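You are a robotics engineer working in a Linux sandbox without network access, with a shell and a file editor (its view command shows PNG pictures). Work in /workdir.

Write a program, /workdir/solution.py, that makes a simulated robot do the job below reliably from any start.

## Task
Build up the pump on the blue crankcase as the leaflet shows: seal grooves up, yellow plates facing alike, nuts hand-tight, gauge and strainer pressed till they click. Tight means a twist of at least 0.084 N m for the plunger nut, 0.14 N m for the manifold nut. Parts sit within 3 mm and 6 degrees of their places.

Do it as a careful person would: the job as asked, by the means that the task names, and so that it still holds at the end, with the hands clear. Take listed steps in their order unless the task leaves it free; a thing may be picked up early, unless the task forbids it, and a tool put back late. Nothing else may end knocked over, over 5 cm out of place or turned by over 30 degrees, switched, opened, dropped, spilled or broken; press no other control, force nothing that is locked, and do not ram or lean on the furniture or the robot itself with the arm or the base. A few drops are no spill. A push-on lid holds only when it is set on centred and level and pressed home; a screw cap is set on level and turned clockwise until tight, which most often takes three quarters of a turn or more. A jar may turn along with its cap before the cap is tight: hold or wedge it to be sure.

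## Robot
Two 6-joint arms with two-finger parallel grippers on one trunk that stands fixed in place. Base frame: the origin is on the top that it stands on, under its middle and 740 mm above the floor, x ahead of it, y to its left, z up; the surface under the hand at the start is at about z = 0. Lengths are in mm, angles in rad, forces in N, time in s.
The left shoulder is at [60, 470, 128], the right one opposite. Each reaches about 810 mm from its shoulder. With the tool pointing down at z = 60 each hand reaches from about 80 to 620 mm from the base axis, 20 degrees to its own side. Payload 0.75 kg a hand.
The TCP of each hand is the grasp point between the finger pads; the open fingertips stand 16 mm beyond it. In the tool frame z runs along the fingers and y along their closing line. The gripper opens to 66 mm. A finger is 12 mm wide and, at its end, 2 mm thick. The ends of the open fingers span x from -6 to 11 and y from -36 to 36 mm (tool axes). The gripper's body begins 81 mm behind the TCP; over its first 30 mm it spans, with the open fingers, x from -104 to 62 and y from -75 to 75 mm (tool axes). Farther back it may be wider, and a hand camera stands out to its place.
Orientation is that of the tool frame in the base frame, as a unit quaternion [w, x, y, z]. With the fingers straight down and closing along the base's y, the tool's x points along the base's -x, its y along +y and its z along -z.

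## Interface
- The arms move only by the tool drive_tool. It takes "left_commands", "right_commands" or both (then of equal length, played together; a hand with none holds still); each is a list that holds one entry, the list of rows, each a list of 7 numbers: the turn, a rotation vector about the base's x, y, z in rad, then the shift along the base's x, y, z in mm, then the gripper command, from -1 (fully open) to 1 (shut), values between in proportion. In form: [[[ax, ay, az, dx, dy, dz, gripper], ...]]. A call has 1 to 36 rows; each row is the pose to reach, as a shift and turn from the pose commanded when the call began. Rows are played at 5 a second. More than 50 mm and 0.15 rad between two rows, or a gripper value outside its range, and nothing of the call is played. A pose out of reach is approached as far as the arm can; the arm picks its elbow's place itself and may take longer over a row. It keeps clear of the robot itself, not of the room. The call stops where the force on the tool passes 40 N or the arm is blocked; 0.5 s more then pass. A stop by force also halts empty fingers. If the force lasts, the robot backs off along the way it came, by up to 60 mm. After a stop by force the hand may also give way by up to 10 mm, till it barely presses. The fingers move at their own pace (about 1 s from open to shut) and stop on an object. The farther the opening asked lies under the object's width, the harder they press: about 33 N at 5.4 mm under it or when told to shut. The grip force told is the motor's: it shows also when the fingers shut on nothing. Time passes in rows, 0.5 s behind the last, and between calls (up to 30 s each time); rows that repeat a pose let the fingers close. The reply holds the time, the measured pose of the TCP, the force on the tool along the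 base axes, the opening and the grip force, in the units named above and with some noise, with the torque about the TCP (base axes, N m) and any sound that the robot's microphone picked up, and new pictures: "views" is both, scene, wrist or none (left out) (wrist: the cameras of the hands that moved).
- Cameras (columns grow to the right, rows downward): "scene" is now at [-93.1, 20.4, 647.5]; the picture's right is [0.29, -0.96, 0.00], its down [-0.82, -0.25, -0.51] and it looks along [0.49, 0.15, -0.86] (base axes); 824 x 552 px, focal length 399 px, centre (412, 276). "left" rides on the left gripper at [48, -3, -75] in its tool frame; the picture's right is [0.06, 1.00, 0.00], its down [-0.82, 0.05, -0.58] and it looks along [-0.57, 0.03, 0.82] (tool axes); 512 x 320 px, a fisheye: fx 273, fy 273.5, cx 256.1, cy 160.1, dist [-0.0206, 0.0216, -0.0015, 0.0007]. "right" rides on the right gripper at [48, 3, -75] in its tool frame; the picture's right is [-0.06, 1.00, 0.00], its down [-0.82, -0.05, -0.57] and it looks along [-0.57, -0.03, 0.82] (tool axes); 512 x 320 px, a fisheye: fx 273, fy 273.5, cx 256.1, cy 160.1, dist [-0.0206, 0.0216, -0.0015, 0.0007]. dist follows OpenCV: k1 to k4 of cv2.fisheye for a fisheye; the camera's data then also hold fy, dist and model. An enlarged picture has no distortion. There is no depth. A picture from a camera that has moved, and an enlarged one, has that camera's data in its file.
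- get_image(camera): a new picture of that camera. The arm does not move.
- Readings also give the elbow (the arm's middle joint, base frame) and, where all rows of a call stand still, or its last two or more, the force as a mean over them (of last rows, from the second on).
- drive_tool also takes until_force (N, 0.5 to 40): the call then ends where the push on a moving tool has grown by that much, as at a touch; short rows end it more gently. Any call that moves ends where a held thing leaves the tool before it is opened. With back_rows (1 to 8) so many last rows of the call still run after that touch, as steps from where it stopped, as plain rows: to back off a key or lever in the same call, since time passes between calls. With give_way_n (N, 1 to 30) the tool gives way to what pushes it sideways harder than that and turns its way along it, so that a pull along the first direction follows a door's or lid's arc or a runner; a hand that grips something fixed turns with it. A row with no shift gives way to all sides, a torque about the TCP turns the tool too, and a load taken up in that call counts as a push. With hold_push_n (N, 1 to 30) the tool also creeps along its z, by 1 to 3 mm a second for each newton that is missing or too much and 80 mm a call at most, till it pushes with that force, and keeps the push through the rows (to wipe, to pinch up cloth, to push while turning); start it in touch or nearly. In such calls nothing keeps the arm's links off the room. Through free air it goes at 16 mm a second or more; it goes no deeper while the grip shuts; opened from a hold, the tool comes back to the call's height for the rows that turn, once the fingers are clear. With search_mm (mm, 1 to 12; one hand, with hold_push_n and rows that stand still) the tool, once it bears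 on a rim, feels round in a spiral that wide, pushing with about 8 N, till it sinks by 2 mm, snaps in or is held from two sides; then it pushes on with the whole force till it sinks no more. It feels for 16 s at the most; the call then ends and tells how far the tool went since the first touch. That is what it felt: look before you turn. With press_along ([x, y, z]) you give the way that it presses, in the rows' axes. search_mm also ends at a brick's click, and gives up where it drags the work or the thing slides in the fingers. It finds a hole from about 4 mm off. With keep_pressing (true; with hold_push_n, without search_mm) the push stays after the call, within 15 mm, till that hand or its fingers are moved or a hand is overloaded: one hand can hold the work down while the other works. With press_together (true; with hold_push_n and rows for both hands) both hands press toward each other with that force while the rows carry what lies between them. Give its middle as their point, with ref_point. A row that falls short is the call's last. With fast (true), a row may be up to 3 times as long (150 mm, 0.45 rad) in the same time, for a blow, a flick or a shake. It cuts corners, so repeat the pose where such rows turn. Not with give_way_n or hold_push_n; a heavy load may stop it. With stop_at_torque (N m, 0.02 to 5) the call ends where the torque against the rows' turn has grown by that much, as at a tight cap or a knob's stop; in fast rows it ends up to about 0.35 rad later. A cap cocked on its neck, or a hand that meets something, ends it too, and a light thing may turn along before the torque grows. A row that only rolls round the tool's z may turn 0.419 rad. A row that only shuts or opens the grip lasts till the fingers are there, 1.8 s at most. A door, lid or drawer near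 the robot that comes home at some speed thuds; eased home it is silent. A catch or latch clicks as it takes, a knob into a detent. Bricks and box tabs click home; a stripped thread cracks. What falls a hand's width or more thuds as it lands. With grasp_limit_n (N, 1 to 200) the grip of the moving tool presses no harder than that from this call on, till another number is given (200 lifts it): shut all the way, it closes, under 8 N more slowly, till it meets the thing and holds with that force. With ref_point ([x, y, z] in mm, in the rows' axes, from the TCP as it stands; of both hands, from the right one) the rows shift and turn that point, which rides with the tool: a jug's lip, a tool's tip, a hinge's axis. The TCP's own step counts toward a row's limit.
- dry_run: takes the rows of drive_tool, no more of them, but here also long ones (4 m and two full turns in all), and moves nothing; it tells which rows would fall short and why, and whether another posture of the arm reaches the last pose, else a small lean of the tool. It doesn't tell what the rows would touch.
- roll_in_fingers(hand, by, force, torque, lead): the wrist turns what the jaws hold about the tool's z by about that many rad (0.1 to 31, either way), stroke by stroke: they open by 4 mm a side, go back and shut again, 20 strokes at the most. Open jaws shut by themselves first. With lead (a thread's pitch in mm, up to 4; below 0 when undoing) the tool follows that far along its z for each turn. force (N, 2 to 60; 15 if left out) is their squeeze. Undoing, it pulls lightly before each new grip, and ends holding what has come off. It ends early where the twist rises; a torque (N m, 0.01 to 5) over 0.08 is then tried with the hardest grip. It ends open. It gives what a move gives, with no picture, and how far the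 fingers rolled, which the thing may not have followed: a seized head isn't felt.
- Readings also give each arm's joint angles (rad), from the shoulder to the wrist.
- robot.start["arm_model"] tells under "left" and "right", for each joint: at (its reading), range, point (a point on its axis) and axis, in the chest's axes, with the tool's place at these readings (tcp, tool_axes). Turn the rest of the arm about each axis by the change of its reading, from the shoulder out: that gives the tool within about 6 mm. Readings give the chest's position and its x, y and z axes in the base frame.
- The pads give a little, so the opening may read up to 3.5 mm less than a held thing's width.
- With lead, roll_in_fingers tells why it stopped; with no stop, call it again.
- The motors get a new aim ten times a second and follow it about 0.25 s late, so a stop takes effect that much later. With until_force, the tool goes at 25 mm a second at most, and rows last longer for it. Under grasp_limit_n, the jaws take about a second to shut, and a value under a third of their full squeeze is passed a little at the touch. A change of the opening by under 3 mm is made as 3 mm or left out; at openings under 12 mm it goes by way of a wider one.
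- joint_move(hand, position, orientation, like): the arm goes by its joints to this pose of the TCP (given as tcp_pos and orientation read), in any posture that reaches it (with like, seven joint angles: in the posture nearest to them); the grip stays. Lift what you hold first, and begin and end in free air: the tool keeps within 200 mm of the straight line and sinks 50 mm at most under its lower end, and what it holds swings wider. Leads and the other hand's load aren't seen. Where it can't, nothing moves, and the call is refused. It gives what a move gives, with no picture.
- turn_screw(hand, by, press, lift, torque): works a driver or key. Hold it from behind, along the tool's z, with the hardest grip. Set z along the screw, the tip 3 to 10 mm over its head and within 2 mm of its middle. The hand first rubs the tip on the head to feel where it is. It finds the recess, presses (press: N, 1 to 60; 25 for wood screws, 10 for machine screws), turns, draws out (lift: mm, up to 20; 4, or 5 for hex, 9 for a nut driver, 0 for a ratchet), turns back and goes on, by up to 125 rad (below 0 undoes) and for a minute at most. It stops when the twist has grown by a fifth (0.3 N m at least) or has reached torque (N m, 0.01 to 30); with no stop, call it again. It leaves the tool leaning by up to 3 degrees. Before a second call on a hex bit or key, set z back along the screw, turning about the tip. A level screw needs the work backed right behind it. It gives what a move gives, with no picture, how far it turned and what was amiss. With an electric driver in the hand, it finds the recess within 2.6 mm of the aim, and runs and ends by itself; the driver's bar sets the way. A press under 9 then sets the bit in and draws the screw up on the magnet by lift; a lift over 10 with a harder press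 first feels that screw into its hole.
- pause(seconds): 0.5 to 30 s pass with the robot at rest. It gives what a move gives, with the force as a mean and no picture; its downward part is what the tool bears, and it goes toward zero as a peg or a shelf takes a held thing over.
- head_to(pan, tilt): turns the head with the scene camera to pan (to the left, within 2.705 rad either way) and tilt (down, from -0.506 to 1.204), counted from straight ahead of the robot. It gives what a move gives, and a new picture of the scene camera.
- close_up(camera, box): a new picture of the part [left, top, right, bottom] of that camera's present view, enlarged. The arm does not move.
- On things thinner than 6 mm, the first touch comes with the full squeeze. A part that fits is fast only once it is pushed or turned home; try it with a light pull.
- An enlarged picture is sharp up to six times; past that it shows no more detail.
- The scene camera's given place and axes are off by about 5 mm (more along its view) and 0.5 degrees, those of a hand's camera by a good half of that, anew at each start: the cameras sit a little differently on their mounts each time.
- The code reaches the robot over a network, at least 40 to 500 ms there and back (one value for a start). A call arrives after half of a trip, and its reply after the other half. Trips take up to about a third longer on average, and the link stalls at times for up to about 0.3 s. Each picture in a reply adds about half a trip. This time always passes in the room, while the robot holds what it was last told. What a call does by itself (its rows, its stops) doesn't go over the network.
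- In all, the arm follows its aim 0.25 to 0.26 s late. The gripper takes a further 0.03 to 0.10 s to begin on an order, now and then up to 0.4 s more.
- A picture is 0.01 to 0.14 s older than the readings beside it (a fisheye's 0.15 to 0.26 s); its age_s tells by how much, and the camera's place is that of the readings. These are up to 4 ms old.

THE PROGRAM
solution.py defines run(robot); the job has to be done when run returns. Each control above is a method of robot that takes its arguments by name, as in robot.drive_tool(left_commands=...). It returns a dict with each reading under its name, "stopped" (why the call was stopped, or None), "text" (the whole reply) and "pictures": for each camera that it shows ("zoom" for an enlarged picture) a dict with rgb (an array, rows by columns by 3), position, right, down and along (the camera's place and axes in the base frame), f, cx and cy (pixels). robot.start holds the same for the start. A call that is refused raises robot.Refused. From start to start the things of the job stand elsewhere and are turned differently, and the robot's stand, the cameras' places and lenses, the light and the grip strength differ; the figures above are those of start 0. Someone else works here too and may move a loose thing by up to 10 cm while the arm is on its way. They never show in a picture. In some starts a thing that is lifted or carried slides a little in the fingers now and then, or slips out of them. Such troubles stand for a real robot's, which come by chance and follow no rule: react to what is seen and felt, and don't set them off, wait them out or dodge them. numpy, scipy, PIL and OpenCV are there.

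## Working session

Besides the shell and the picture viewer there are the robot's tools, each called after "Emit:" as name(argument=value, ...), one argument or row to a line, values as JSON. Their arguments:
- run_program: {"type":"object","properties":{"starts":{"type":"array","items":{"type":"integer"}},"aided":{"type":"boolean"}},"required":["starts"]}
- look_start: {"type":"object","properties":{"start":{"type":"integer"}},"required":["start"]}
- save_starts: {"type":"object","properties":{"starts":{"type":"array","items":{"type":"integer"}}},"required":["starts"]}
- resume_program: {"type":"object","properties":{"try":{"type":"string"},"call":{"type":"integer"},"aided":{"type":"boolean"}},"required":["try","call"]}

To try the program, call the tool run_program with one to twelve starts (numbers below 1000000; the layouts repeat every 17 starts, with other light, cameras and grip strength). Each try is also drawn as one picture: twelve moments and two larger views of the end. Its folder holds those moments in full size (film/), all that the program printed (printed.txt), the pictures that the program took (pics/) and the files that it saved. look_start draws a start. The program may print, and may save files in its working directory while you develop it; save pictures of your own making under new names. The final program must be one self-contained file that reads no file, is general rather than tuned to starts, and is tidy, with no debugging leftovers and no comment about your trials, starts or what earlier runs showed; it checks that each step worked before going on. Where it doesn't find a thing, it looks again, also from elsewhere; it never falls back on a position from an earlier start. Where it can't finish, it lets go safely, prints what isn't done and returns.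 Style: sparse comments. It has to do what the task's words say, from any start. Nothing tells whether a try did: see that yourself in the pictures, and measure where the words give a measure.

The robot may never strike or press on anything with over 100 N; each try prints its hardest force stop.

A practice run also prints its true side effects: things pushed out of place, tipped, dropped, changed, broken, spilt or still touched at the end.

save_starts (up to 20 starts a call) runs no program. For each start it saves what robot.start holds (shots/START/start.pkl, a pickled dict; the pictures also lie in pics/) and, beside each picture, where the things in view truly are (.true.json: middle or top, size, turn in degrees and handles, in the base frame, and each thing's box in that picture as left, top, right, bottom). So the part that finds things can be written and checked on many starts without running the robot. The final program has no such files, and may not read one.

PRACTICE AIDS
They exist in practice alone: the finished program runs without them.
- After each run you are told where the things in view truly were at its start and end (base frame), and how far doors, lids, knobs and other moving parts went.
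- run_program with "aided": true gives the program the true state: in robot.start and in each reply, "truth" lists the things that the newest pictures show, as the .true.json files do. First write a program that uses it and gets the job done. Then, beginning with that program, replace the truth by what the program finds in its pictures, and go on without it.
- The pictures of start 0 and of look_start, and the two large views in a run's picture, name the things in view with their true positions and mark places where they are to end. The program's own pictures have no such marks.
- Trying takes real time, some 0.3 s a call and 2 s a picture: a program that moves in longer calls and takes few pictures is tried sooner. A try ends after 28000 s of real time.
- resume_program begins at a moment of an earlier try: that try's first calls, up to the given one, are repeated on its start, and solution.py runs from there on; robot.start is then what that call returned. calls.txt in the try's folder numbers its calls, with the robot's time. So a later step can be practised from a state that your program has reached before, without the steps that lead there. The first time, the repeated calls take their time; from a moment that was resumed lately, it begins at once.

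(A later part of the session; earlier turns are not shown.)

Emit:
run_program(
  starts=[34,35,36,37,38,39,40,41,42,43,44,45],
  aided=true,
)

```text
start 34: the program ran to its end; ended at 2604 s after 1521 calls; force stops 4, the hardest at 40 N; side effects: none; picture: runs/035_start34/film.png
truly, at the start (base frame, mm): oil seal middle [114.0, 195.0, 4.0], turned 106.0 degrees; ceramic plunger middle [358.0, 158.0, 15.0], turned -38.0 degrees; seal housing middle [74.0, 136.0, 6.0], turned 48.0 degrees; water seal middle [320.0, -45.0, 5.0], turned -178.0 degrees; oil seal middle [118.0, 340.0, 4.0], turned 164.0 degrees; ceramic plunger middle [278.0, 363.0, 15.0], turned -100.0 degrees; seal housing middle [430.0, 104.0, 6.0], turned -146.0 degrees; water seal middle [182.0, 28.0, 5.0], turned -80.0 degrees; oil seal middle [363.0, 287.0, 4.0], turned -81.0 degrees; ceramic plunger middle [422.0, 183.0, 15.0], turned 82.0 degrees; seal housing middle [294.0, -183.0, 6.0], turned 66.0 degrees; water seal middle [344.0, -103.0, 5.0], turned -30.0 degrees; pump manifold middle [453.0, -75.0, 26.0], turned 100.0 degrees; plunger nut middle [475.0, 198.0, 6.0], turned 56.0 degrees; plunger nut middle [484.0, 466.0, 6.0], turned 72.0 degrees; plunger nut middle [317.0, 377.0, 6.0], turned -56.0 degrees
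truly, at the end (base frame, mm): oil seal middle [275.0, 150.0, 77.0], turned -1.0 degrees; ceramic plunger middle [358.0, 158.0, 15.0], turned -38.0 degrees; seal housing middle [74.0, 136.0, 6.0], turned 48.0 degrees; water seal middle [276.0, 150.0, 99.0], turned -125.0 degrees; oil seal middle [118.0, 340.0, 4.0], turned 164.0 degrees; ceramic plunger middle [275.0, 150.0, 98.0], turned -101.0 degrees; seal housing middle [275.0, 150.0, 88.0], turned 7.0 degrees; water seal middle [276.0, 150.0, 108.0], turned -101.0 degrees; oil seal middle [363.0, 287.0, 4.0], turned -81.0 degrees; ceramic plunger middle [362.0, 161.0, 45.0], turned 74.0 degrees; seal housing middle [294.0, -183.0, 6.0], turned 66.0 degrees; water seal middle [344.0, -103.0, 5.0], turned -30.0 degrees; pump manifold middle [171.0, -7.0, 26.0], turned -28.0 degrees; plunger nut middle [475.0, 198.0, 6.0], turned 56.0 degrees; plunger nut middle [484.0, 466.0, 6.0], turned 72.0 degrees; plunger nut middle [320.0, 376.0, 6.0], turned -57.0 degrees
oil seal placed 111; ceramic plunger placed 119; plunger nut brought 63; seal housing placed 99; water seal placed 752; pump manifold FAILED 1257; OCK GUARD;

start 35: the program ran to its end; ended at 1977 s after 880 calls; force stops 0; side effects: none; picture: runs/035_start35/film.png
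truly, at the start (base frame, mm): oil seal middle [374.0, 410.0, 4.0], turned -12.0 degrees; ceramic plunger middle [204.0, -42.0, 15.0], turned -174.0 degrees; seal housing middle [173.0, -210.0, 6.0], turned -137.0 degrees; water seal middle [154.0, -74.0, 5.0], turned 175.0 degrees; oil seal middle [407.0, 74.0, 4.0], turned -79.0 degrees; ceramic plunger middle [357.0, 183.0, 15.0], turned -65.0 degrees; seal housing middle [328.0, -107.0, 6.0], turned 48.0 degrees; water seal middle [326.0, -171.0, 5.0], turned -33.0 degrees; oil seal middle [174.0, 299.0, 4.0], turned -171.0 degrees; ceramic plunger middle [148.0, 42.0, 15.0], turned -174.0 degrees; seal housing middle [233.0, -222.0, 6.0], turned 49.0 degrees; water seal middle [391.0, -140.0, 5.0], turned 160.0 degrees; pump manifold middle [456.0, -106.0, 26.0], turned -91.0 degrees; plunger nut middle [408.0, -11.0, 6.0], turned 164.0 degrees; plunger nut middle [189.0, 55.0, 6.0], turned 78.0 degrees; plunger nut middle [133.0, 204.0, 6.0], turned -84.0 degrees
truly, at the end (base frame, mm): oil seal middle [374.0, 410.0, 4.0], turned -12.0 degrees; ceramic plunger middle [204.0, -42.0, 15.0], turned -174.0 degrees; seal housing middle [173.0, -210.0, 6.0], turned -137.0 degrees; water seal middle [274.0, 93.0, 99.0], turned 149.0 degrees; oil seal middle [436.0, 50.0, 4.0], turned 166.0 degrees; ceramic plunger middle [275.0, 92.0, 98.0], turned 149.0 degrees; seal housing middle [328.0, -107.0, 6.0], turned 48.0 degrees; water seal middle [326.0, -171.0, 5.0], turned -33.0 degrees; oil seal middle [275.0, 92.0, 77.0], turned 101.0 degrees; ceramic plunger middle [148.0, 42.0, 15.0], turned -174.0 degrees; seal housing middle [275.0, 92.0, 88.0], turned 89.0 degrees; water seal middle [391.0, -140.0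, 5.0], turned 160.0 degrees; pump manifold middle [274.0, 50.0, 108.0], turned -90.0 degrees; plunger nut middle [408.0, -11.0, 6.0], turned 164.0 degrees; plunger nut middle [189.0, 55.0, 6.0], turned 78.0 degrees; plunger nut middle [131.0, 92.0, 6.0], turned -121.0 degrees
oil seal placed 194; ceramic plunger placed 88; plunger nut brought 84; seal housing placed 326; water seal placed 134; pump manifold placed 69; strainer placed 102; gauge placed 712; manifold nut brought 92;

start 36: the program ran to its end; ended at 463 s after 219 calls; force stops 12, the hardest at 50 N; side effects: none; picture: runs/035_start36/film.png
truly, at the start (base frame, mm): oil seal middle [203.0, 36.0, 4.0], turned 7.0 degrees; ceramic plunger middle [114.0, -59.0, 15.0], turned 96.0 degrees; seal housing middle [151.0, -126.0, 6.0], turned -88.0 degrees; water seal middle [277.0, -189.0, 5.0], turned -149.0 degrees; oil seal middle [267.0, 273.0, 4.0], turned 65.0 degrees; ceramic plunger middle [433.0, 71.0, 15.0], turned 121.0 degrees; seal housing middle [217.0, -166.0, 6.0], turned 124.0 degrees; water seal middle [382.0, 66.0, 5.0], turned -155.0 degrees; oil seal middle [234.0, 168.0, 4.0], turned -17.0 degrees; ceramic plunger middle [407.0, 1.0, 15.0], turned -152.0 degrees; seal housing middle [78.0, -347.0, 6.0], turned -24.0 degrees; water seal middle [291.0, -268.0, 5.0], turned -123.0 degrees; pump manifold middle [432.0, -282.0, 26.0], turned -67.0 degrees; plunger nut middle [172.0, 189.0, 6.0], turned 160.0 degrees; plunger nut middle [475.0, 271.0, 6.0], turned -8.0 degrees; plunger nut middle [153.0, 77.0, 6.0], turned 161.0 degrees
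truly, at the end (base frame, mm): oil seal middle [203.0, 36.0, 4.0], turned 7.0 degrees; ceramic plunger middle [114.0, -59.0, 15.0], turned 96.0 degrees; seal housing middle [277.0, -40.0, 88.0], turned -102.0 degrees; water seal middle [277.0, -189.0, 5.0], turned -149.0 degrees; oil seal middle [267.0, 273.0, 4.0], turned 65.0 degrees; ceramic plunger middle [433.0, 71.0, 15.0], turned 121.0 degrees; seal housing middle [217.0, -166.0, 6.0], turned 124.0 degrees; water seal middle [382.0, 66.0, 5.0], turned -155.0 degrees; oil seal middle [234.0, 168.0, 4.0], turned -17.0 degrees; ceramic plunger middle [407.0, 1.0, 15.0], turned -152.0 degrees; seal housing middle [78.0, -347.0, 6.0], turned -24.0 degrees; water seal middle [291.0, -268.0, 5.0], turned -123.0 degrees; pump manifold middle [432.0, -282.0, 26.0], turned -67.0 degrees; plunger nut middle [172.0, 189.0, 6.0], turned 160.0 degrees; plunger nut middle [475.0, 271.0, 6.0], turned -8.0 degrees; plunger nut middle [153.0, 77.0, 6.0], turned 161.0 degrees
seal housing placed 102; seal housing FAILED 173; seal housing FAILED 46;

start 37: the program ran to its end; ended at 2251 s after 836 calls; force stops 0; side effects: none; picture: runs/035_start37/film.png
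truly, at the start (base frame, mm): oil seal middle [139.0, 287.0, 4.0], turned 115.0 degrees; ceramic plunger middle [167.0, -61.0, 15.0], turned 147.0 degrees; seal housing middle [195.0, 197.0, 6.0], turned 91.0 degrees; water seal middle [444.0, 98.0, 5.0], turned 9.0 degrees; oil seal middle [353.0, 189.0, 4.0], turned -100.0 degrees; ceramic plunger middle [99.0, 85.0, 15.0], turned 113.0 degrees; seal housing middle [319.0, -114.0, 6.0], turned 131.0 degrees; water seal middle [91.0, -178.0, 5.0], turned -90.0 degrees; oil seal middle [119.0, -44.0, 4.0], turned 142.0 degrees; ceramic plunger middle [243.0, 309.0, 15.0], turned 61.0 degrees; seal housing middle [353.0, 9.0, 6.0], turned 2.0 degrees; water seal middle [173.0, 72.0, 5.0], turned 117.0 degrees; pump manifold middle [434.0, -134.0, 26.0], turned 79.0 degrees; plunger nut middle [415.0, 31.0, 6.0], turned -59.0 degrees; plunger nut middle [254.0, 211.0, 6.0], turned 63.0 degrees; plunger nut middle [368.0, 236.0, 6.0], turned -4.0 degrees
truly, at the end (base frame, mm): oil seal middle [139.0, 287.0, 4.0], turned 115.0 degrees; ceramic plunger middle [167.0, -61.0, 15.0], turned 147.0 degrees; seal housing middle [275.0, 50.0, 88.0], turned 3.0 degrees; water seal middle [275.0, 50.0, 98.0], turned -61.0 degrees; oil seal middle [348.0, 116.0, 4.0], turned -51.0 degrees; ceramic plunger middle [99.0, 85.0, 15.0], turned 113.0 degrees; seal housing middle [319.0, -114.0, 6.0], turned 131.0 degrees; water seal middle [91.0, -178.0, 5.0], turned -90.0 degrees; oil seal middle [275.0, 50.0, 77.0], turned -165.0 degrees; ceramic plunger middle [275.0, 50.0, 98.0], turned -47.0 degrees; seal housing middle [353.0, 9.0, 6.0], turned 2.0 degrees; water seal middle [173.0, 72.0, 5.0], turned 117.0 degrees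; pump manifold middle [275.0, 49.0, 108.0], turned -90.0 degrees; plunger nut middle [415.0, 31.0, 6.0], turned -59.0 degrees; plunger nut middle [254.0, 210.0, 6.0], turned 63.0 degrees; plunger nut middle [366.0, 237.0, 6.0], turned -4.0 degrees
oil seal placed 149; ceramic plunger placed 278; plunger nut brought 82; seal housing placed 104; water seal placed 356; pump manifold placed 129; strainer placed 123; gauge FAILED 734; manifold nut brought 70;

start 38: the program ran to its end; ended at 2483 s after 974 calls; force stops 1, the hardest at 40 N; side effects: none; picture: runs/035_start38/film.png
truly, at the start (base frame, mm): oil seal middle [155.0, 215.0, 4.0], turned -134.0 degrees; ceramic plunger middle [335.0, 262.0, 15.0], turned -20.0 degrees; seal housing middle [160.0, -48.0, 6.0], turned -142.0 degrees; water seal middle [151.0, 127.0, 5.0], turned 16.0 degrees; oil seal middle [510.0, 350.0, 4.0], turned -73.0 degrees; ceramic plunger middle [177.0, 4.0, 15.0], turned 65.0 degrees; seal housing middle [462.0, -20.0, 6.0], turned -129.0 degrees; water seal middle [305.0, -162.0, 5.0], turned 149.0 degrees; oil seal middle [115.0, 73.0, 4.0], turned 92.0 degrees; ceramic plunger middle [359.0, 62.0, 15.0], turned -14.0 degrees; seal housing middle [343.0, -58.0, 6.0], turned -101.0 degrees; water seal middle [255.0, -164.0, 5.0], turned 152.0 degrees; pump manifold middle [370.0, -282.0, 26.0], turned 10.0 degrees; plunger nut middle [262.0, 354.0, 6.0], turned -46.0 degrees; plunger nut middle [108.0, 190.0, 6.0], turned 71.0 degrees; plunger nut middle [272.0, 208.0, 6.0], turned -76.0 degrees
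truly, at the end (base frame, mm): oil seal middle [275.0, 92.0, 77.0], turned -105.0 degrees; ceramic plunger middle [130.0, 168.0, 9.0], turned 89.0 degrees; seal housing middle [215.0, 48.0, 11.0], turned 174.0 degrees; water seal middle [111.0, 167.0, 12.0], turned -91.0 degrees; oil seal middle [510.0, 350.0, 4.0], turned -73.0 degrees; ceramic plunger middle [177.0, 4.0, 15.0], turned 65.0 degrees; water seal middle [277.0, 91.0, 99.0], turned -158.0 degrees; oil seal middle [115.0, 73.0, 4.0], turned 92.0 degrees; ceramic plunger middle [359.0, 62.0, 15.0], turned -14.0 degrees; seal housing middle [343.0, -58.0, 6.0], turned -101.0 degrees; water seal middle [255.0, -164.0, 5.0], turned 152.0 degrees; pump manifold middle [275.0, 49.0, 108.0], turned -90.0 degrees; plunger nut middle [162.0, 46.0, 7.0], turned 130.0 degrees; plunger nut middle [108.0, 190.0, 6.0], turned 71.0 degrees; plunger nut middle [323.0, 323.0, 7.0], turned -22.0 degrees; manifold nut middle [349.0, -172.0, 10.0], turned 178.0 degrees
oil seal placed 111; ceramic plunger placed 112; plunger nut brought 321; seal housing placed 290; water seal placed 460; pump manifold placed 109; strainer placed 187; OCK GUARD;

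start 39: the program ran to its end; ended at 1260 s after 563 calls; force stops 2, the hardest at 41 N; side effects: none; picture: runs/035_start39/film.png
truly, at the start (base frame, mm): oil seal middle [367.0, 98.0, 4.0], turned -175.0 degrees; ceramic plunger middle [451.0, 162.0, 15.0], turned 20.0 degrees; seal housing middle [335.0, 29.0, 6.0], turned -8.0 degrees; water seal middle [394.0, 187.0, 5.0], turned 69.0 degrees; oil seal middle [155.0, 140.0, 4.0], turned 78.0 degrees; ceramic plunger middle [286.0, 550.0, 15.0], turned 53.0 degrees; seal housing middle [346.0, 231.0, 6.0], turned 179.0 degrees; water seal middle [337.0, 140.0, 5.0], turned 10.0 degrees; oil seal middle [142.0, 255.0, 4.0], turned 10.0 degrees; ceramic plunger middle [411.0, 318.0, 15.0], turned -42.0 degrees; seal housing middle [283.0, 54.0, 6.0], turned 69.0 degrees; water seal middle [408.0, 20.0, 5.0], turned 157.0 degrees; pump manifold middle [50.0, 157.0, 26.0], turned 85.0 degrees; plunger nut middle [469.0, 402.0, 6.0], turned 41.0 degrees; plunger nut middle [460.0, 320.0, 6.0], turned 88.0 degrees; plunger nut middle [231.0, 424.0, 6.0], turned 138.0 degrees
truly, at the end (base frame, mm): oil seal middle [367.0, 98.0, 4.0], turned -175.0 degrees; seal housing middle [335.0, 29.0, 6.0], turned -8.0 degrees; water seal middle [394.0, 187.0, 5.0], turned 69.0 degrees; oil seal middle [275.0, 208.0, 77.0], turned 47.0 degrees; ceramic plunger middle [286.0, 550.0, 15.0], turned 53.0 degrees; seal housing middle [346.0, 231.0, 6.0], turned 179.0 degrees; water seal middle [337.0, 140.0, 5.0], turned 10.0 degrees; oil seal middle [185.0, 337.0, 4.0], turned 8.0 degrees; ceramic plunger middle [383.0, 282.0, 15.0], turned -43.0 degrees; seal housing middle [275.0,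 208.0, 88.0], turned -16.0 degrees; water seal middle [275.0, 208.0, 99.0], turned -136.0 degrees; pump manifold middle [276.0, 250.0, 108.0], turned -90.0 degrees; plunger nut middle [469.0, 402.0, 6.0], turned 41.0 degrees; plunger nut middle [460.0, 320.0, 6.0], turned 88.0 degrees; plunger nut middle [231.0, 422.0, 6.0], turned 137.0 degrees; manifold nut middle [138.0, -66.0, 10.0], turned 63.0 degrees
oil seal placed 141; ceramic plunger placed 127; plunger nut brought 67; seal housing placed 100; water seal placed 153; pump manifold placed 69; strainer placed 215; gauge placed 126; manifold nut brought 75;

start 40: the program ran to its end; ended at 1304 s after 526 calls; force stops 0; side effects: none; picture: runs/035_start40/film.png
truly, at the start (base frame, mm): oil seal middle [375.0, 350.0, 4.0], turned 84.0 degrees; ceramic plunger middle [211.0, 243.0, 15.0], turned 105.0 degrees; seal housing middle [166.0, -105.0, 6.0], turned -27.0 degrees; water seal middle [270.0, -232.0, 5.0], turned 11.0 degrees; oil seal middle [155.0, 30.0, 4.0], turned -70.0 degrees; ceramic plunger middle [408.0, 22.0, 15.0], turned 84.0 degrees; seal housing middle [185.0, -234.0, 6.0], turned -33.0 degrees; water seal middle [172.0, -55.0, 5.0], turned -73.0 degrees; oil seal middle [315.0, 127.0, 4.0], turned -29.0 degrees; ceramic plunger middle [574.0, 240.0, 15.0], turned 124.0 degrees; seal housing middle [205.0, -336.0, 6.0], turned 179.0 degrees; water seal middle [364.0, -4.0, 5.0], turned -108.0 degrees; pump manifold middle [336.0, -344.0, 26.0], turned 14.0 degrees; plunger nut middle [340.0, -75.0, 6.0], turned -14.0 degrees; plunger nut middle [173.0, 106.0, 6.0], turned 141.0 degrees; plunger nut middle [365.0, 120.0, 6.0], turned -101.0 degrees
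truly, at the end (base frame, mm): oil seal middle [375.0, 350.0, 4.0], turned 84.0 degrees; ceramic plunger middle [211.0, 243.0, 15.0], turned 105.0 degrees; seal housing middle [166.0, -105.0, 6.0], turned -27.0 degrees; water seal middle [205.0, -263.0, 5.0], turned 34.0 degrees; oil seal middle [275.0, -50.0, 77.0], turned -1.0 degrees; ceramic plunger middle [365.0, -37.0, 8.0], turned -1.0 degrees; seal housing middle [275.0, -51.0, 88.0], turned 59.0 degrees; water seal middle [172.0, -55.0, 5.0], turned -73.0 degrees; oil seal middle [315.0, 127.0, 4.0], turned -29.0 degrees; ceramic plunger middle [574.0, 240.0, 15.0], turned 124.0 degrees; seal housing middle [205.0, -336.0, 6.0], turned 179.0 degrees; water seal middle [273.0, -49.0, 99.0], turned -79.0 degrees; pump manifold middle [275.0, -50.0, 108.0], turned -90.0 degrees; plunger nut middle [340.0, -75.0, 6.0], turned -14.0 degrees; plunger nut middle [173.0, 106.0, 6.0], turned 141.0 degrees; plunger nut middle [171.0, 0.0, 6.0], turned -44.0 degrees
oil seal placed 146; ceramic plunger FAILED 52; plunger nut brought 97; seal housing placed 122; water seal placed 148; pump manifold placed 67; strainer placed 144; gauge placed 218; manifold nut brought 84;

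start 41: the program ran to its end; ended at 2420 s after 1149 calls; force stops 0; side effects: none; picture: runs/035_start41/film.png
truly, at the start (base frame, mm): oil seal middle [394.0, 169.0, 4.0], turned -178.0 degrees; ceramic plunger middle [477.0, 90.0, 15.0], turned -58.0 degrees; seal housing middle [205.0, -92.0, 6.0], turned -51.0 degrees; water seal middle [446.0, -49.0, 5.0], turned -154.0 degrees; oil seal middle [152.0, 194.0, 4.0], turned -29.0 degrees; ceramic plunger middle [156.0, 130.0, 15.0], turned -138.0 degrees; seal housing middle [160.0, 70.0, 6.0], turned -44.0 degrees; water seal middle [434.0, -127.0, 5.0], turned -11.0 degrees; oil seal middle [356.0, 281.0, 4.0], turned 31.0 degrees; ceramic plunger middle [480.0, 230.0, 15.0], turned 51.0 degrees; seal housing middle [149.0, -184.0, 6.0], turned -120.0 degrees; water seal middle [343.0, 73.0, 5.0], turned 99.0 degrees; pump manifold middle [291.0, -159.0, 26.0], turned -105.0 degrees; plunger nut middle [310.0, 277.0, 6.0], turned -152.0 degrees; plunger nut middle [411.0, 433.0, 6.0], turned 21.0 degrees; plunger nut middle [270.0, 284.0, 6.0], turned 1.0 degrees
truly, at the end (base frame, mm): oil seal middle [275.0, 142.0, 77.0], turned 75.0 degrees; seal housing middle [275.0, 143.0, 88.0], turned 68.0 degrees; water seal middle [446.0, -49.0, 5.0], turned -154.0 degrees; oil seal middle [254.0, 168.0, 86.0], turned 169.0 degrees; ceramic plunger middle [156.0, 130.0, 15.0], turned -138.0 degrees; seal housing middle [160.0, 70.0, 6.0], turned -44.0 degrees; water seal middle [434.0, -127.0, 5.0], turned -11.0 degrees; oil seal middle [356.0, 281.0, 4.0], turned 31.0 degrees; ceramic plunger middle [334.0, 150.0, 15.0], turned -72.0 degrees; seal housing middle [149.0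, -184.0, 6.0], turned -120.0 degrees; water seal middle [275.0, 142.0, 99.0], turned -91.0 degrees; pump manifold middle [275.0, 100.0, 114.0], turned -90.0 degrees; plunger nut middle [310.0, 277.0, 6.0], turned -151.0 degrees; plunger nut middle [494.0, 370.0, 6.0], turned 36.0 degrees; plunger nut middle [270.0, 284.0, 6.0], turned 1.0 degrees; manifold nut middle [495.0, -175.0, 10.0], turned -169.0 degrees
oil seal placed 354; ceramic plunger placed 144; plunger nut brought 87; seal housing placed 108; water seal placed 226; pump manifold FAILED 850; strainer placed 172; gauge placed 114; manifold nut brought 141;

start 42: the program ran to its end; ended at 2669 s after 1012 calls; force stops 0; side effects: none; picture: runs/035_start42/film.png
truly, at the start (base frame, mm): oil seal middle [447.0, 49.0, 4.0], turned 88.0 degrees; ceramic plunger middle [363.0, 224.0, 15.0], turned -130.0 degrees; seal housing middle [64.0, -60.0, 6.0], turned -177.0 degrees; water seal middle [463.0, -21.0, 5.0], turned 13.0 degrees; oil seal middle [403.0, 62.0, 4.0], turned 129.0 degrees; ceramic plunger middle [302.0, 270.0, 15.0], turned -44.0 degrees; seal housing middle [350.0, 143.0, 6.0], turned -97.0 degrees; water seal middle [327.0, -128.0, 5.0], turned 77.0 degrees; oil seal middle [226.0, 339.0, 4.0], turned -98.0 degrees; ceramic plunger middle [74.0, 300.0, 15.0], turned 160.0 degrees; seal housing middle [174.0, 18.0, 6.0], turned -47.0 degrees; water seal middle [364.0, -57.0, 5.0], turned -91.0 degrees; pump manifold middle [441.0, -150.0, 26.0], turned -72.0 degrees; plunger nut middle [483.0, 272.0, 6.0], turned 98.0 degrees; plunger nut middle [206.0, 293.0, 6.0], turned 7.0 degrees; plunger nut middle [306.0, 358.0, 6.0], turned -88.0 degrees
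truly, at the end (base frame, mm): oil seal middle [486.0, 137.0, 4.0], turned -24.0 degrees; ceramic plunger middle [363.0, 224.0, 15.0], turned -130.0 degrees; seal housing middle [64.0, -60.0, 6.0], turned -177.0 degrees; water seal middle [463.0, -21.0, 5.0], turned 13.0 degrees; oil seal middle [275.0, 8.0, 77.0], turned -19.0 degrees; ceramic plunger middle [302.0, 270.0, 15.0], turned -44.0 degrees; seal housing middle [275.0, 8.0, 88.0], turned -58.0 degrees; water seal middle [327.0, -128.0, 5.0], turned 77.0 degrees; oil seal middle [226.0, 339.0, 4.0], turned -98.0 degrees; ceramic plunger middle [275.0, 8.0, 98.0], turned -28.0 degrees; seal housing middle [177.0, 8.0, 6.0], turned -166.0 degrees; water seal middle [275.0, 8.0, 99.0], turned -136.0 degrees; pump manifold middle [275.0, 49.0, 108.0], turned -90.0 degrees; plunger nut middle [483.0, 272.0, 6.0], turned 98.0 degrees; plunger nut middle [168.0, 194.0, 6.0], turned -48.0 degrees; plunger nut middle [306.0, 358.0, 6.0], turned -88.0 degrees
oil seal placed 120; ceramic plunger placed 95; plunger nut brought 82; seal housing placed 174; water seal placed 136; pump manifold placed 63; strainer FAILED 367; gauge FAILED 1349; manifold nut brought 70;

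start 43: the program ran to its end; ended at 1824 s after 909 calls; force stops 0; side effects: tp gauge on the floor; picture: runs/035_start43/film.png
truly, at the start (base frame, mm): oil seal middle [412.0, 7.0, 4.0], turned -31.0 degrees; ceramic plunger middle [138.0, -41.0, 15.0], turned 97.0 degrees; seal housing middle [397.0, -98.0, 6.0], turned -57.0 degrees; water seal middle [394.0, -314.0, 5.0], turned -9.0 degrees; oil seal middle [364.0, 270.0, 4.0], turned 160.0 degrees; ceramic plunger middle [278.0, 205.0, 15.0], turned 86.0 degrees; seal housing middle [395.0, -162.0, 6.0], turned 129.0 degrees; water seal middle [3.0, -294.0, 5.0], turned 174.0 degrees; oil seal middle [88.0, 18.0, 4.0], turned 170.0 degrees; ceramic plunger middle [157.0, 168.0, 15.0], turned 122.0 degrees; seal housing middle [215.0, -226.0, 6.0], turned 175.0 degrees; water seal middle [419.0, -250.0, 5.0], turned 82.0 degrees; pump manifold middle [21.0, -182.0, 26.0], turned 52.0 degrees; plunger nut middle [179.0, -81.0, 6.0], turned 30.0 degrees; plunger nut middle [447.0, -52.0, 6.0], turned 23.0 degrees; plunger nut middle [331.0, 221.0, 6.0], turned 123.0 degrees
truly, at the end (base frame, mm): oil seal middle [275.0, -50.0, 77.0], turned 81.0 degrees; ceramic plunger middle [138.0, -41.0, 15.0], turned 97.0 degrees; seal housing middle [275.0, -51.0, 88.0], turned -72.0 degrees; water seal middle [387.0, -23.0, 5.0], turned 177.0 degrees; oil seal middle [363.0, 271.0, 4.0], turned 163.0 degrees; ceramic plunger middle [119.0, -117.0, 8.0], turned -71.0 degrees; seal housing middle [395.0, -162.0, 6.0], turned 129.0 degrees; water seal middle [3.0, -294.0, 5.0], turned 174.0 degrees; oil seal middle [88.0, 18.0, 4.0], turned 170.0 degrees; ceramic plunger middle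 [157.0, 168.0, 15.0], turned 122.0 degrees; seal housing middle [215.0, -226.0, 6.0], turned 175.0 degrees; water seal middle [275.0, -50.0, 99.0], turned 75.0 degrees; pump manifold middle [275.0, -50.0, 108.0], turned -90.0 degrees; plunger nut middle [178.0, -81.0, 6.0], turned 31.0 degrees; plunger nut middle [447.0, -52.0, 6.0], turned 23.0 degrees; plunger nut middle [331.0, 221.0, 6.0], turned 123.0 degrees
oil seal placed 121; ceramic plunger placed 122; plunger nut brought 83; seal housing placed 111; water seal placed 436; pump manifold placed 157; strainer placed 186; gauge FAILED 290; manifold nut brought 101;

start 44: the program ran to its end; ended at 1392 s after 720 calls; force stops 0; side effects: none; picture: runs/035_start44/film.png
truly, at the start (base frame, mm): oil seal middle [135.0, 40.0, 4.0], turned 114.0 degrees; ceramic plunger middle [357.0, 205.0, 15.0], turned -63.0 degrees; seal housing middle [60.0, -89.0, 6.0], turned 105.0 degrees; water seal middle [454.0, -148.0, 5.0], turned 3.0 degrees; oil seal middle [408.0, -70.0, 4.0], turned 25.0 degrees; ceramic plunger middle [410.0, 6.0, 15.0], turned 60.0 degrees; seal housing middle [475.0, -32.0, 6.0], turned -9.0 degrees; water seal middle [256.0, -425.0, 5.0], turned -17.0 degrees; oil seal middle [294.0, 220.0, 4.0], turned -148.0 degrees; ceramic plunger middle [523.0, 119.0, 15.0], turned 82.0 degrees; seal housing middle [158.0, -213.0, 6.0], turned 68.0 degrees; water seal middle [163.0, -111.0, 5.0], turned 35.0 degrees; pump manifold middle [239.0, -295.0, 26.0], turned -102.0 degrees; plunger nut middle [362.0, 23.0, 6.0], turned 144.0 degrees; plunger nut middle [366.0, -102.0, 6.0], turned 156.0 degrees; plunger nut middle [291.0, 152.0, 6.0], turned -74.0 degrees
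truly, at the end (base frame, mm): oil seal middle [135.0, 40.0, 4.0], turned 114.0 degrees; ceramic plunger middle [275.0, -8.0, 98.0], turned 165.0 degrees; seal housing middle [257.0, -433.0, 6.0], turned 18.0 degrees; water seal middle [454.0, -148.0, 5.0], turned 3.0 degrees; oil seal middle [408.0, -70.0, 4.0], turned 25.0 degrees; ceramic plunger middle [410.0, 6.0, 15.0], turned 60.0 degrees; seal housing middle [475.0, -32.0, 6.0], turned -9.0 degrees; water seal middle [257.0, -433.0, 17.0], turned -16.0 degrees; oil seal middle [275.0, -8.0, 77.0], turned 119.0 degrees; ceramic plunger middle [523.0, 119.0, 15.0], turned 82.0 degrees; seal housing middle [275.0, -8.0, 88.0], turned 168.0 degrees; water seal middle [164.0, -111.0, 5.0], turned 35.0 degrees; pump manifold middle [275.0, -51.0, 108.0], turned -90.0 degrees; plunger nut middle [362.0, 23.0, 6.0], turned 144.0 degrees; plunger nut middle [366.0, -102.0, 6.0], turned 156.0 degrees; plunger nut middle [290.0, 144.0, 6.0], turned -76.0 degrees
oil seal placed 100; ceramic plunger placed 90; plunger nut brought 74; seal housing placed 219; water seal FAILED 224; pump manifold placed 106; strainer placed 123; gauge placed 184; manifold nut brought 81;

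start 45: the program ran to its end; ended at 1904 s after 740 calls; force stops 0; side effects: none; picture: runs/035_start45/film.png
truly, at the start (base frame, mm): oil seal middle [166.0, 364.0, 4.0], turned 22.0 degrees; ceramic plunger middle [301.0, 286.0, 15.0], turned 15.0 degrees; seal housing middle [240.0, 293.0, 6.0], turned 134.0 degrees; water seal middle [383.0, 25.0, 5.0], turned 97.0 degrees; oil seal middle [156.0, 207.0, 4.0], turned -36.0 degrees; ceramic plunger middle [303.0, 403.0, 15.0], turned 144.0 degrees; seal housing middle [183.0, 19.0, 6.0], turned -136.0 degrees; water seal middle [226.0, -263.0, 5.0], turned 13.0 degrees; oil seal middle [347.0, 165.0, 4.0], turned -68.0 degrees; ceramic plunger middle [420.0, 121.0, 15.0], turned 32.0 degrees; seal housing middle [438.0, -42.0, 6.0], turned -98.0 degrees; water seal middle [73.0, -150.0, 5.0], turned 152.0 degrees; pump manifold middle [274.0, -86.0, 26.0], turned -72.0 degrees; plunger nut middle [415.0, 227.0, 6.0], turned -173.0 degrees; plunger nut middle [394.0, 175.0, 6.0], turned 116.0 degrees; plunger nut middle [95.0, 294.0, 6.0], turned -109.0 degrees
truly, at the end (base frame, mm): oil seal middle [275.0, 108.0, 77.0], turned 9.0 degrees; ceramic plunger middle [301.0, 286.0, 15.0], turned 15.0 degrees; seal housing middle [275.0, 150.0, 88.0], turned 32.0 degrees; water seal middle [275.0, 108.0, 99.0], turned 75.0 degrees; oil seal middle [157.0, 206.0, 4.0], turned -36.0 degrees; ceramic plunger middle [303.0, 403.0, 15.0], turned 144.0 degrees; seal housing middle [275.0, 108.0, 88.0], turned -120.0 degrees; water seal middle [226.0, -263.0, 5.0], turned 13.0 degrees; oil seal middle [347.0, 165.0, 4.0], turned -68.0 degrees; ceramic plunger middle [275.0,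 108.0, 98.0], turned 160.0 degrees; seal housing middle [438.0, -42.0, 6.0], turned -98.0 degrees; water seal middle [73.0, -150.0, 5.0], turned 152.0 degrees; pump manifold middle [275.0, 149.0, 108.0], turned -90.0 degrees; plunger nut middle [416.0, 226.0, 6.0], turned -172.0 degrees; plunger nut middle [394.0, 175.0, 6.0], turned 116.0 degrees; plunger nut middle [105.0, 247.0, 7.0], turned -148.0 degrees
oil seal placed 97; ceramic plunger placed 111; plunger nut brought 145; seal housing placed 697; water seal placed 108; pump manifold placed 50; strainer placed 149; gauge placed 239; manifold nut brought 96;
```

```bash
cd /workdir; for s in 34 35 37 38 39 40 41 42 43 44 45 36; do echo "== $s"; grep -E "^RESULT" runs/035_start$s/say.txt | cut -c8-330 | sed -e "s/', '/|/g"; done
```

```text
== 34
oil seal placed 111 ['the held thing left the tool']
ceramic plunger placed 119 ['the held thing left the tool']
plunger nut brought 63 ['the held thing left the tool']
seal housing placed 99 ['the held thing left the tool']
water seal placed 752 ['the held thing left the tool| water seal does not go home|ater seal is not at its seat|ter seal is not where it was']
pump manifold FAILED 1257 ['mp manifold does not go home|mp manifold does not go home|mp manifold does not go home|mp manifold does not go home|mp manifold does not go home|mp manifold does not go home|mp manifold does not go home|mp manifold does not go home']
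== 35
oil seal placed 194 ['the held thing left the tool']
ceramic plunger placed 88 ['the held thing left the tool']
plunger nut brought 84 ['the held thing left the tool']
seal housing placed 326 ['the held thing left the tool']
water seal placed 134 ['the held thing left the tool']
pump manifold placed 69 []
strainer placed 102 ['the held thing left the tool']
gauge placed 712 ['the held thing left the tool|he gauge is not where it was|the gauge does not go home|uge lies the other way round|is no room to grip the gauge']
manifold nut brought 92 ['the held thing left the tool']
== 37
oil seal placed 149 ['the held thing left the tool']
ceramic plunger placed 278 [' plunger is not where it was|the held thing left the tool']
plunger nut brought 82 ['the held thing left the tool']
seal housing placed 104 ['the held thing left the tool']
water seal placed 356 ['the held thing left the tool|eal lies the other way round| room to grip the water seal| room to grip the water seal']
pump manifold placed 129 []
strainer placed 123 ['the held thing left the tool']
gauge FAILED 734 ['he gauge is not where it was|uge lies the other way round|the held thing left the tool|the gauge is not at its seat|no gauge was found']
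manifold nut brought 70 ['the held thing left the tool']
== 38
oil seal placed 111 ['the held thing left the tool']
ceramic plunger placed 112 ['the held thing left the tool']
plunger nut brought 321 ['the held thing left the tool|room to grip the plunger nut|ot get round the plunger nut']
seal housing placed 290 ['the held thing left the tool| housing is not where it was']
water seal placed 460 ['the held thing left the tool| water seal does not go home|eal lies the other way round|ter seal is not where it was|ter seal is not where it was']
pump manifold placed 109 []
strainer placed 187 ['the held thing left the tool|ner lies the other way round']
== 39
oil seal placed 141 ['oil seal is not where it was|the held thing left the tool']
ceramic plunger placed 127 ['the held thing left the tool']
plunger nut brought 67 ['the held thing left the tool']
seal housing placed 100 ['the held thing left the tool']
water seal placed 153 ['the held thing left the tool|eal lies the other way round']
pump manifold placed 69 []
strainer placed 215 ['the held thing left the tool']
gauge placed 126 ['the held thing left the tool']
manifold nut brought 75 ['the held thing left the tool']
== 40
oil seal placed 146 ['the held thing left the tool']
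ceramic plunger FAILED 52 ['the held thing left the tool|ramic plunger can be gripped|ramic plunger can be gripped']
plunger nut brought 97 ['the held thing left the tool']
seal housing placed 122 ['the held thing left the tool']
water seal placed 148 ['the held thing left the tool|eal lies the other way round']
pump manifold placed 67 []
strainer placed 144 ['the held thing left the tool']
gauge placed 218 ['the held thing left the tool']
manifold nut brought 84 ['the held thing left the tool']
== 41
oil seal placed 354 ['oil seal is not where it was|the held thing left the tool']
ceramic plunger placed 144 ['the held thing left the tool']
plunger nut brought 87 ['the held thing left the tool']
seal housing placed 108 ['the held thing left the tool']
water seal placed 226 ['the held thing left the tool|eal lies the other way round']
pump manifold FAILED 850 ['mp manifold does not go home|mp manifold does not go home|mp manifold does not go home|mp manifold does not go home| manifold is not in the hand|no pump manifold was found']
strainer placed 172 ['ner lies the other way round|the held thing left the tool']
gauge placed 114 ['the held thing left the tool']
manifold nut brought 141 ['the held thing left the tool']
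== 42
oil seal placed 120 ['the held thing left the tool']
ceramic plunger placed 95 ['the held thing left the tool']
plunger nut brought 82 ['the held thing left the tool']
seal housing placed 174 ['the held thing left the tool']
water seal placed 136 ['the held thing left the tool']
pump manifold placed 63 []
strainer FAILED 367 ['the held thing left the tool|strainer is not where it was|strainer is not where it was|no strainer was found']
gauge FAILED 1349 ['the held thing left the tool|he gauge is not where it was|he gauge is not where it was|he gauge is not where it was|he gauge is not where it was|he gauge is not where it was|no gauge was found']
manifold nut brought 70 ['the held thing left the tool']
== 43
oil seal placed 121 ['the held thing left the tool']
ceramic plunger placed 122 ['the held thing left the tool']
plunger nut brought 83 ['the held thing left the tool']
seal housing placed 111 ['the held thing left the tool']
water seal placed 436 ['the held thing left the tool|eal lies the other way round|pose is now the measured one| water seal does not go home| water seal does not go home']
pump manifold placed 157 []
strainer placed 186 ['the held thing left the tool']
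gauge FAILED 290 ['the held thing left the tool|no gauge was found']
manifold nut brought 101 ['fold nut is not where it was|the held thing left the tool']
== 44
oil seal placed 100 ['the held thing left the tool']
ceramic plunger placed 90 ['the held thing left the tool']
plunger nut brought 74 ['the held thing left the tool']
seal housing placed 219 ['the held thing left the tool']
water seal FAILED 224 ['the held thing left the tool| water seal does not go home|eal lies the other way round|no water seal can be gripped|no water seal can be gripped']
pump manifold placed 106 []
strainer placed 123 ['the held thing left the tool']
gauge placed 184 ['the held thing left the tool']
manifold nut brought 81 ['the held thing left the tool']
== 45
oil seal placed 97 ['the held thing left the tool']
ceramic plunger placed 111 ['the held thing left the tool']
plunger nut brought 145 ['the held thing left the tool']
seal housing placed 697 ['the held thing left the tool| housing is not where it was| housing is not where it was| housing is not where it was']
water seal placed 108 ['the held thing left the tool']
pump manifold placed 50 []
strainer placed 149 ['the held thing left the tool']
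gauge placed 239 ['the held thing left the tool|uge lies the other way round']
manifold nut brought 96 ['the held thing left the tool']
== 36
seal housing placed 102 ['t get round the seal housing|t get round the seal housing']
seal housing FAILED 173 ['t get round the seal housing|t get round the seal housing|t get round the seal housing|t get round the seal housing|t get round the seal housing|t get round the seal housing|t get round the seal housing|t get round the seal housing|t get round the seal housing']
seal housing FAILED 46 ['oom to grip the seal housing|oom to grip the seal housing|t get round the seal housing|oom to grip the seal housing| seal housing can be gripped| seal housing can be gripped']
```

```bash
cd /workdir; cut -c1-260 runs/035_start36/say.txt | grep -v "^      #" | head -90
```

```text
calibrated left 8 [-4.36  9.01  0.42] 71.1
calibrated right 8 [-2.24  8.95  4.22] 124.2
SURVEY [277.94   6.65   0.  ] 0.001 [('pump manifold', 436.0, -275.0, np.float64(0.94)), ('oil seal', 206.0, 43.0, np.float64(1.0)), ('seal housing', 154.0, -120.0, np.float64(0.98)), ('water seal', 385.0, 73.0, np.float64(0.98)), ('oil seal', 237.0, 175.0, np
cwd /workdir/runs/035_start36 mode [9, 10, 11]
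PLAN seal housing [ 154.31 -120.04    5.97] -> -42.0 right lean 0 merit 17.4 bold 0 t 130.4 [wall 114 cpu 18]
PLAN seal housing [ 154.31 -120.04    5.97] -> -42.0 right lean 0 merit 17.4 bold 0 t 130.4 [wall 116 cpu 19]
  see seal housing [ 155.22 -124.35   -0.97] moved [ 0.91 -4.31 -0.94] 0.797
  see seal housing [ 155.7  -124.19   -1.02] moved [ 0.48  0.15 -0.05] 0.84
    settled 0 [-0.94  0.44  0.14  0.94  2.34  4.  ]
  STOPPED 59 drive_tool stopped in row 2 (right hand): the force on the tool passed its limit at 44 N (the readings are from after the stop); the commanded pose is now the measured one
    NOT settled 1 [-0.78 -0.04 -8.41 -8.12  2.36 -0.07]
TROUBLE the fingers do not get round the seal housing 149.3 [wall 128 cpu 21]
PLAN seal housing [ 155.7  -124.2     4.98] -> -42.0 right lean 0.2 merit 13.6 bold 0 t 152.2 [wall 133 cpu 22]
  see seal housing [ 157.99 -123.85   -0.69] moved [2.29 0.35 0.33] 0.826
  see seal housing [ 158.19 -124.21   -0.23] moved [ 0.2  -0.37  0.46] 0.928
    settled 0 [-0.36  0.42  1.01  0.66  0.97 -5.33]
  STOPPED 69 drive_tool stopped in row 2 (right hand): the force on the tool passed its limit at 42 N (the readings are from after the stop); the commanded pose is now the measured one
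    NOT settled 1 [-0.4  -0.82 -7.94 -5.99  7.92  1.69]
TROUBLE the fingers do not get round the seal housing 165.2 [wall 144 cpu 23]
PLAN seal housing [ 158.2  -124.22    5.77] -> -42.0 left lean 0.4 merit 12.372 bold 0 t 168.0 [wall 150 cpu 24]
  see seal housing [ 151.42 -119.36    0.28] moved [-6.78  4.85  0.51] 0.907
  see seal housing [ 151.51 -119.92   -0.32] moved [ 0.1  -0.56 -0.6 ] 0.953
    settled 3 [-0.51  0.05 -0.43  4.91 -5.35  3.44]
    settled 1 [ 0.09 -1.06 -0.25 16.77  3.61 -0.61]
  shut 26.5 19.0 [ 0.09 -0.84  0.12] 199.0
  held [ 4.75 -0.09 19.62] change [ 0.28 -0.09  1.01 -0.23 -0.08 -0.  ] 0.991 26.5
  pump [-1.93 -0.05  0.09  0.15  0.37 -0.12] 0.973 156.713
    settled 1 [ -0.12   0.24  -0.46   2.96 -16.06  30.66]
    lower [  0.54  -0.14 -16.75] [4.8, -10.1, 1.3]
    lower [  0.51  -0.13 -14.77] [5.0, -9.0, 1.5]
    lower [  0.67  -0.62 -12.65] [5.1, -8.5, 1.7]
    lower [  0.63  -0.22 -10.49] [4.9, -8.9, 2.4]
    lower [ -0.23  -0.22 -10.04] [-0.1, -0.7, 1.7]
    lower [ 0.19 -0.1  -9.91] [-1.4, 2.0, 2.5]
    lower [ 0.08 -1.62 -1.73] [5.8, -11.0, 0.8]
    lower [ 2.12  1.33 -1.64] [6.1, -10.3, 0.2]
    lower [ 0.23 -0.48  0.12] [2.4, -3.5, 1.8]
  peck (0, 0, 0) -0.117 26.5 217.8
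    lower [  0.51  -0.43 -11.46] [0.5, -0.3, 1.6]
    lower [  0.16  -0.2  -10.78] [2.6, -3.2, 2.3]
    lower [  0.31  -0.43 -10.27] [2.5, -3.4, 1.7]
    lower [ 0.54 -0.84 -7.99] [2.9, -3.8, 1.0]
    lower [ 1.39 -2.15 -8.66] [-6.3, 11.1, -1.3]
    lower [ 0.31 -0.77 -9.17] [0.4, -1.4, 4.0]
    lower [-0.14 -0.23 -8.88] [0.2, -1.4, 4.1]
  home 6.877 26.5 227.4
  seated [ 1.44  1.09 -0.76] 0.898 131.97
DONE seal housing -42.0 high -0.759 t 232.5 [wall 194 cpu 27]
RESULT seal housing placed 102 ['t get round the seal housing', 't get round the seal housing']
PLAN seal housing [ 220.12 -160.22    6.02] -> 0.0 right lean 0 merit 15.188 bold 0 t 232.5 [wall 195 cpu 27]
PLAN seal housing [ 220.12 -160.22    6.02] -> 0.0 right lean 0 merit 15.188 bold 0 t 232.5 [wall 196 cpu 28]
  see seal housing [ 219.6  -163.27   -0.63] moved [-0.52 -3.05 -0.65] 0.831
  see seal housing [ 220.07 -163.45   -1.19] moved [ 0.48 -0.18 -0.56] 0.843
    settled 0 [  1.15  -0.01   0.48   4.84  -2.41 -36.78]
  STOPPED 117 drive_tool stopped in row 2 (right hand): the force on the tool passed its limit at 40 N (the readings are from after the stop); the commanded pose is now the measured one
    NOT settled 0 [  1.79  -0.11  -8.27  -7.23   2.03 -13.48]
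TROUBLE the fingers do not get round the seal housing 254.2 [wall 206 cpu 29]
PLAN seal housing [ 220.08 -163.46    4.81] -> 0.0 right lean 0.2 merit 13.6 bold 0 t 257.0 [wall 210 cpu 30]
  see seal housing [ 222.1  -164.46   -0.92] moved [ 2.02 -1.01  0.27] 0.804
  see seal housing [ 222.17 -164.54   -0.45] moved [ 0.07 -0.08  0.47] 0.913
    settled 0 [-0.23 -0.47  1.19  3.68  5.28  0.7 ]
  STOPPED 126 drive_tool stopped in row 2 (right hand): the force on the tool passed its limit at 44 N (the readings are from after the stop); the commanded pose is now the measured one
    NOT settled 1 [-0.04 -1.42 -7.58 -7.98  6.72  2.41]
TROUBLE the fingers do not get round the seal housing 267.9 [wall 216 cpu 31]
PLAN seal housing [ 222.17 -164.55    5.55] -> 0.0 right lean -0.2 merit 10.849 bold 0 t 270.7 [wall 220 cpu 32]
  see seal housing [ 219.   -161.47   -0.96] moved [-3.16  3.08 -0.51] 0.795
  see seal housing [ 219.41 -161.29   -0.87] moved [0.4  0.18 0.09] 0.904
    settled 0 [ 0.83  0.43  0.75  4.01 -4.23  0.75]
  STOPPED 135 drive_tool stopped in row 2 (right hand): the force on the tool passed its limit at 44 N (the readings are from after the stop); the commanded pose is now the measured one
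    NOT settled 1 [ 0.03 -0.13 -9.07  4.8   5.22  3.89]
TROUBLE the fingers do not get round the seal housing 287.5 [wall 231 cpu 33]
PLAN seal housing [ 219.41 -161.29    5.13] -> 0.0 right lean 0 merit 6.188 bold 0 t 290.3 [wall 235 cpu 34]
  see seal housing [ 219.76 -163.86   -0.75] moved [ 0.36 -2.57  0.13] 0.803
  see seal housing [ 219.8  -163.5    -1.13] moved [ 0.04  0.35 -0.38] 0.883
    settled 0 [  0.     0.18  -0.73   7.43   1.33 -42.49]
  STOPPED 144 drive_tool stopped in row 2 (right hand): the force on the tool passed its limit at 46 N (the readings are from after the stop); the commanded pose is now the measured one
    NOT settled 1 [-0.07 -1.48 -8.33 -6.02  1.51 -4.77]
TROUBLE the fingers do not get round the seal housing 305.5 [wall 247 cpu 36]
PLAN seal housing [ 219.8  -163.51    4.87] -> 0.0 right lean -0.4 merit 4.792 bold 0 t 308.3 [wall 252 cpu 37]
  see seal housing [ 220.55 -161.3    -1.42] moved [ 0.75  2.21 -0.29] 0.917
  see seal housing [ 220.32 -161.15   -1.07] moved [-0.23  0.15  0.34] 1.0
    settled 1 [ 0.46  1.68 -0.09  4.75  1.13  3.61]
  STOPPED 154 drive_tool stopped in row 2 (right hand): the force on the tool passed its limit at 40 N (the readings are from after the stop); the commanded pose is now the measured one
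    NOT settled 0 [ 1.3   0.42 -8.81 -0.99  3.11 -0.99]
TROUBLE the fingers do not get round the seal housing 327.2 [wall 265 cpu 39]
PLAN seal housing [ 220.32 -161.15    4.93] -> 0.0 right lean 0.2 merit 2.6 bold 0 t 330.1 [wall 269 cpu 40]
  see seal housing [ 222.23 -164.47   -0.83] moved [ 1.91 -3.32  0.25] 0.844
  see seal housing [ 221.99 -164.4    -0.55] moved [-0.24  0.07  0.28] 0.912
    settled 0 [-0.65 -0.65  0.45  7.17 -2.9  -3.52]
  STOPPED 164 drive_tool stopped in row 2 (right hand): the force on the tool passed its limit at 43 N (the readings are from after the stop); the commanded pose is now the measured one
```

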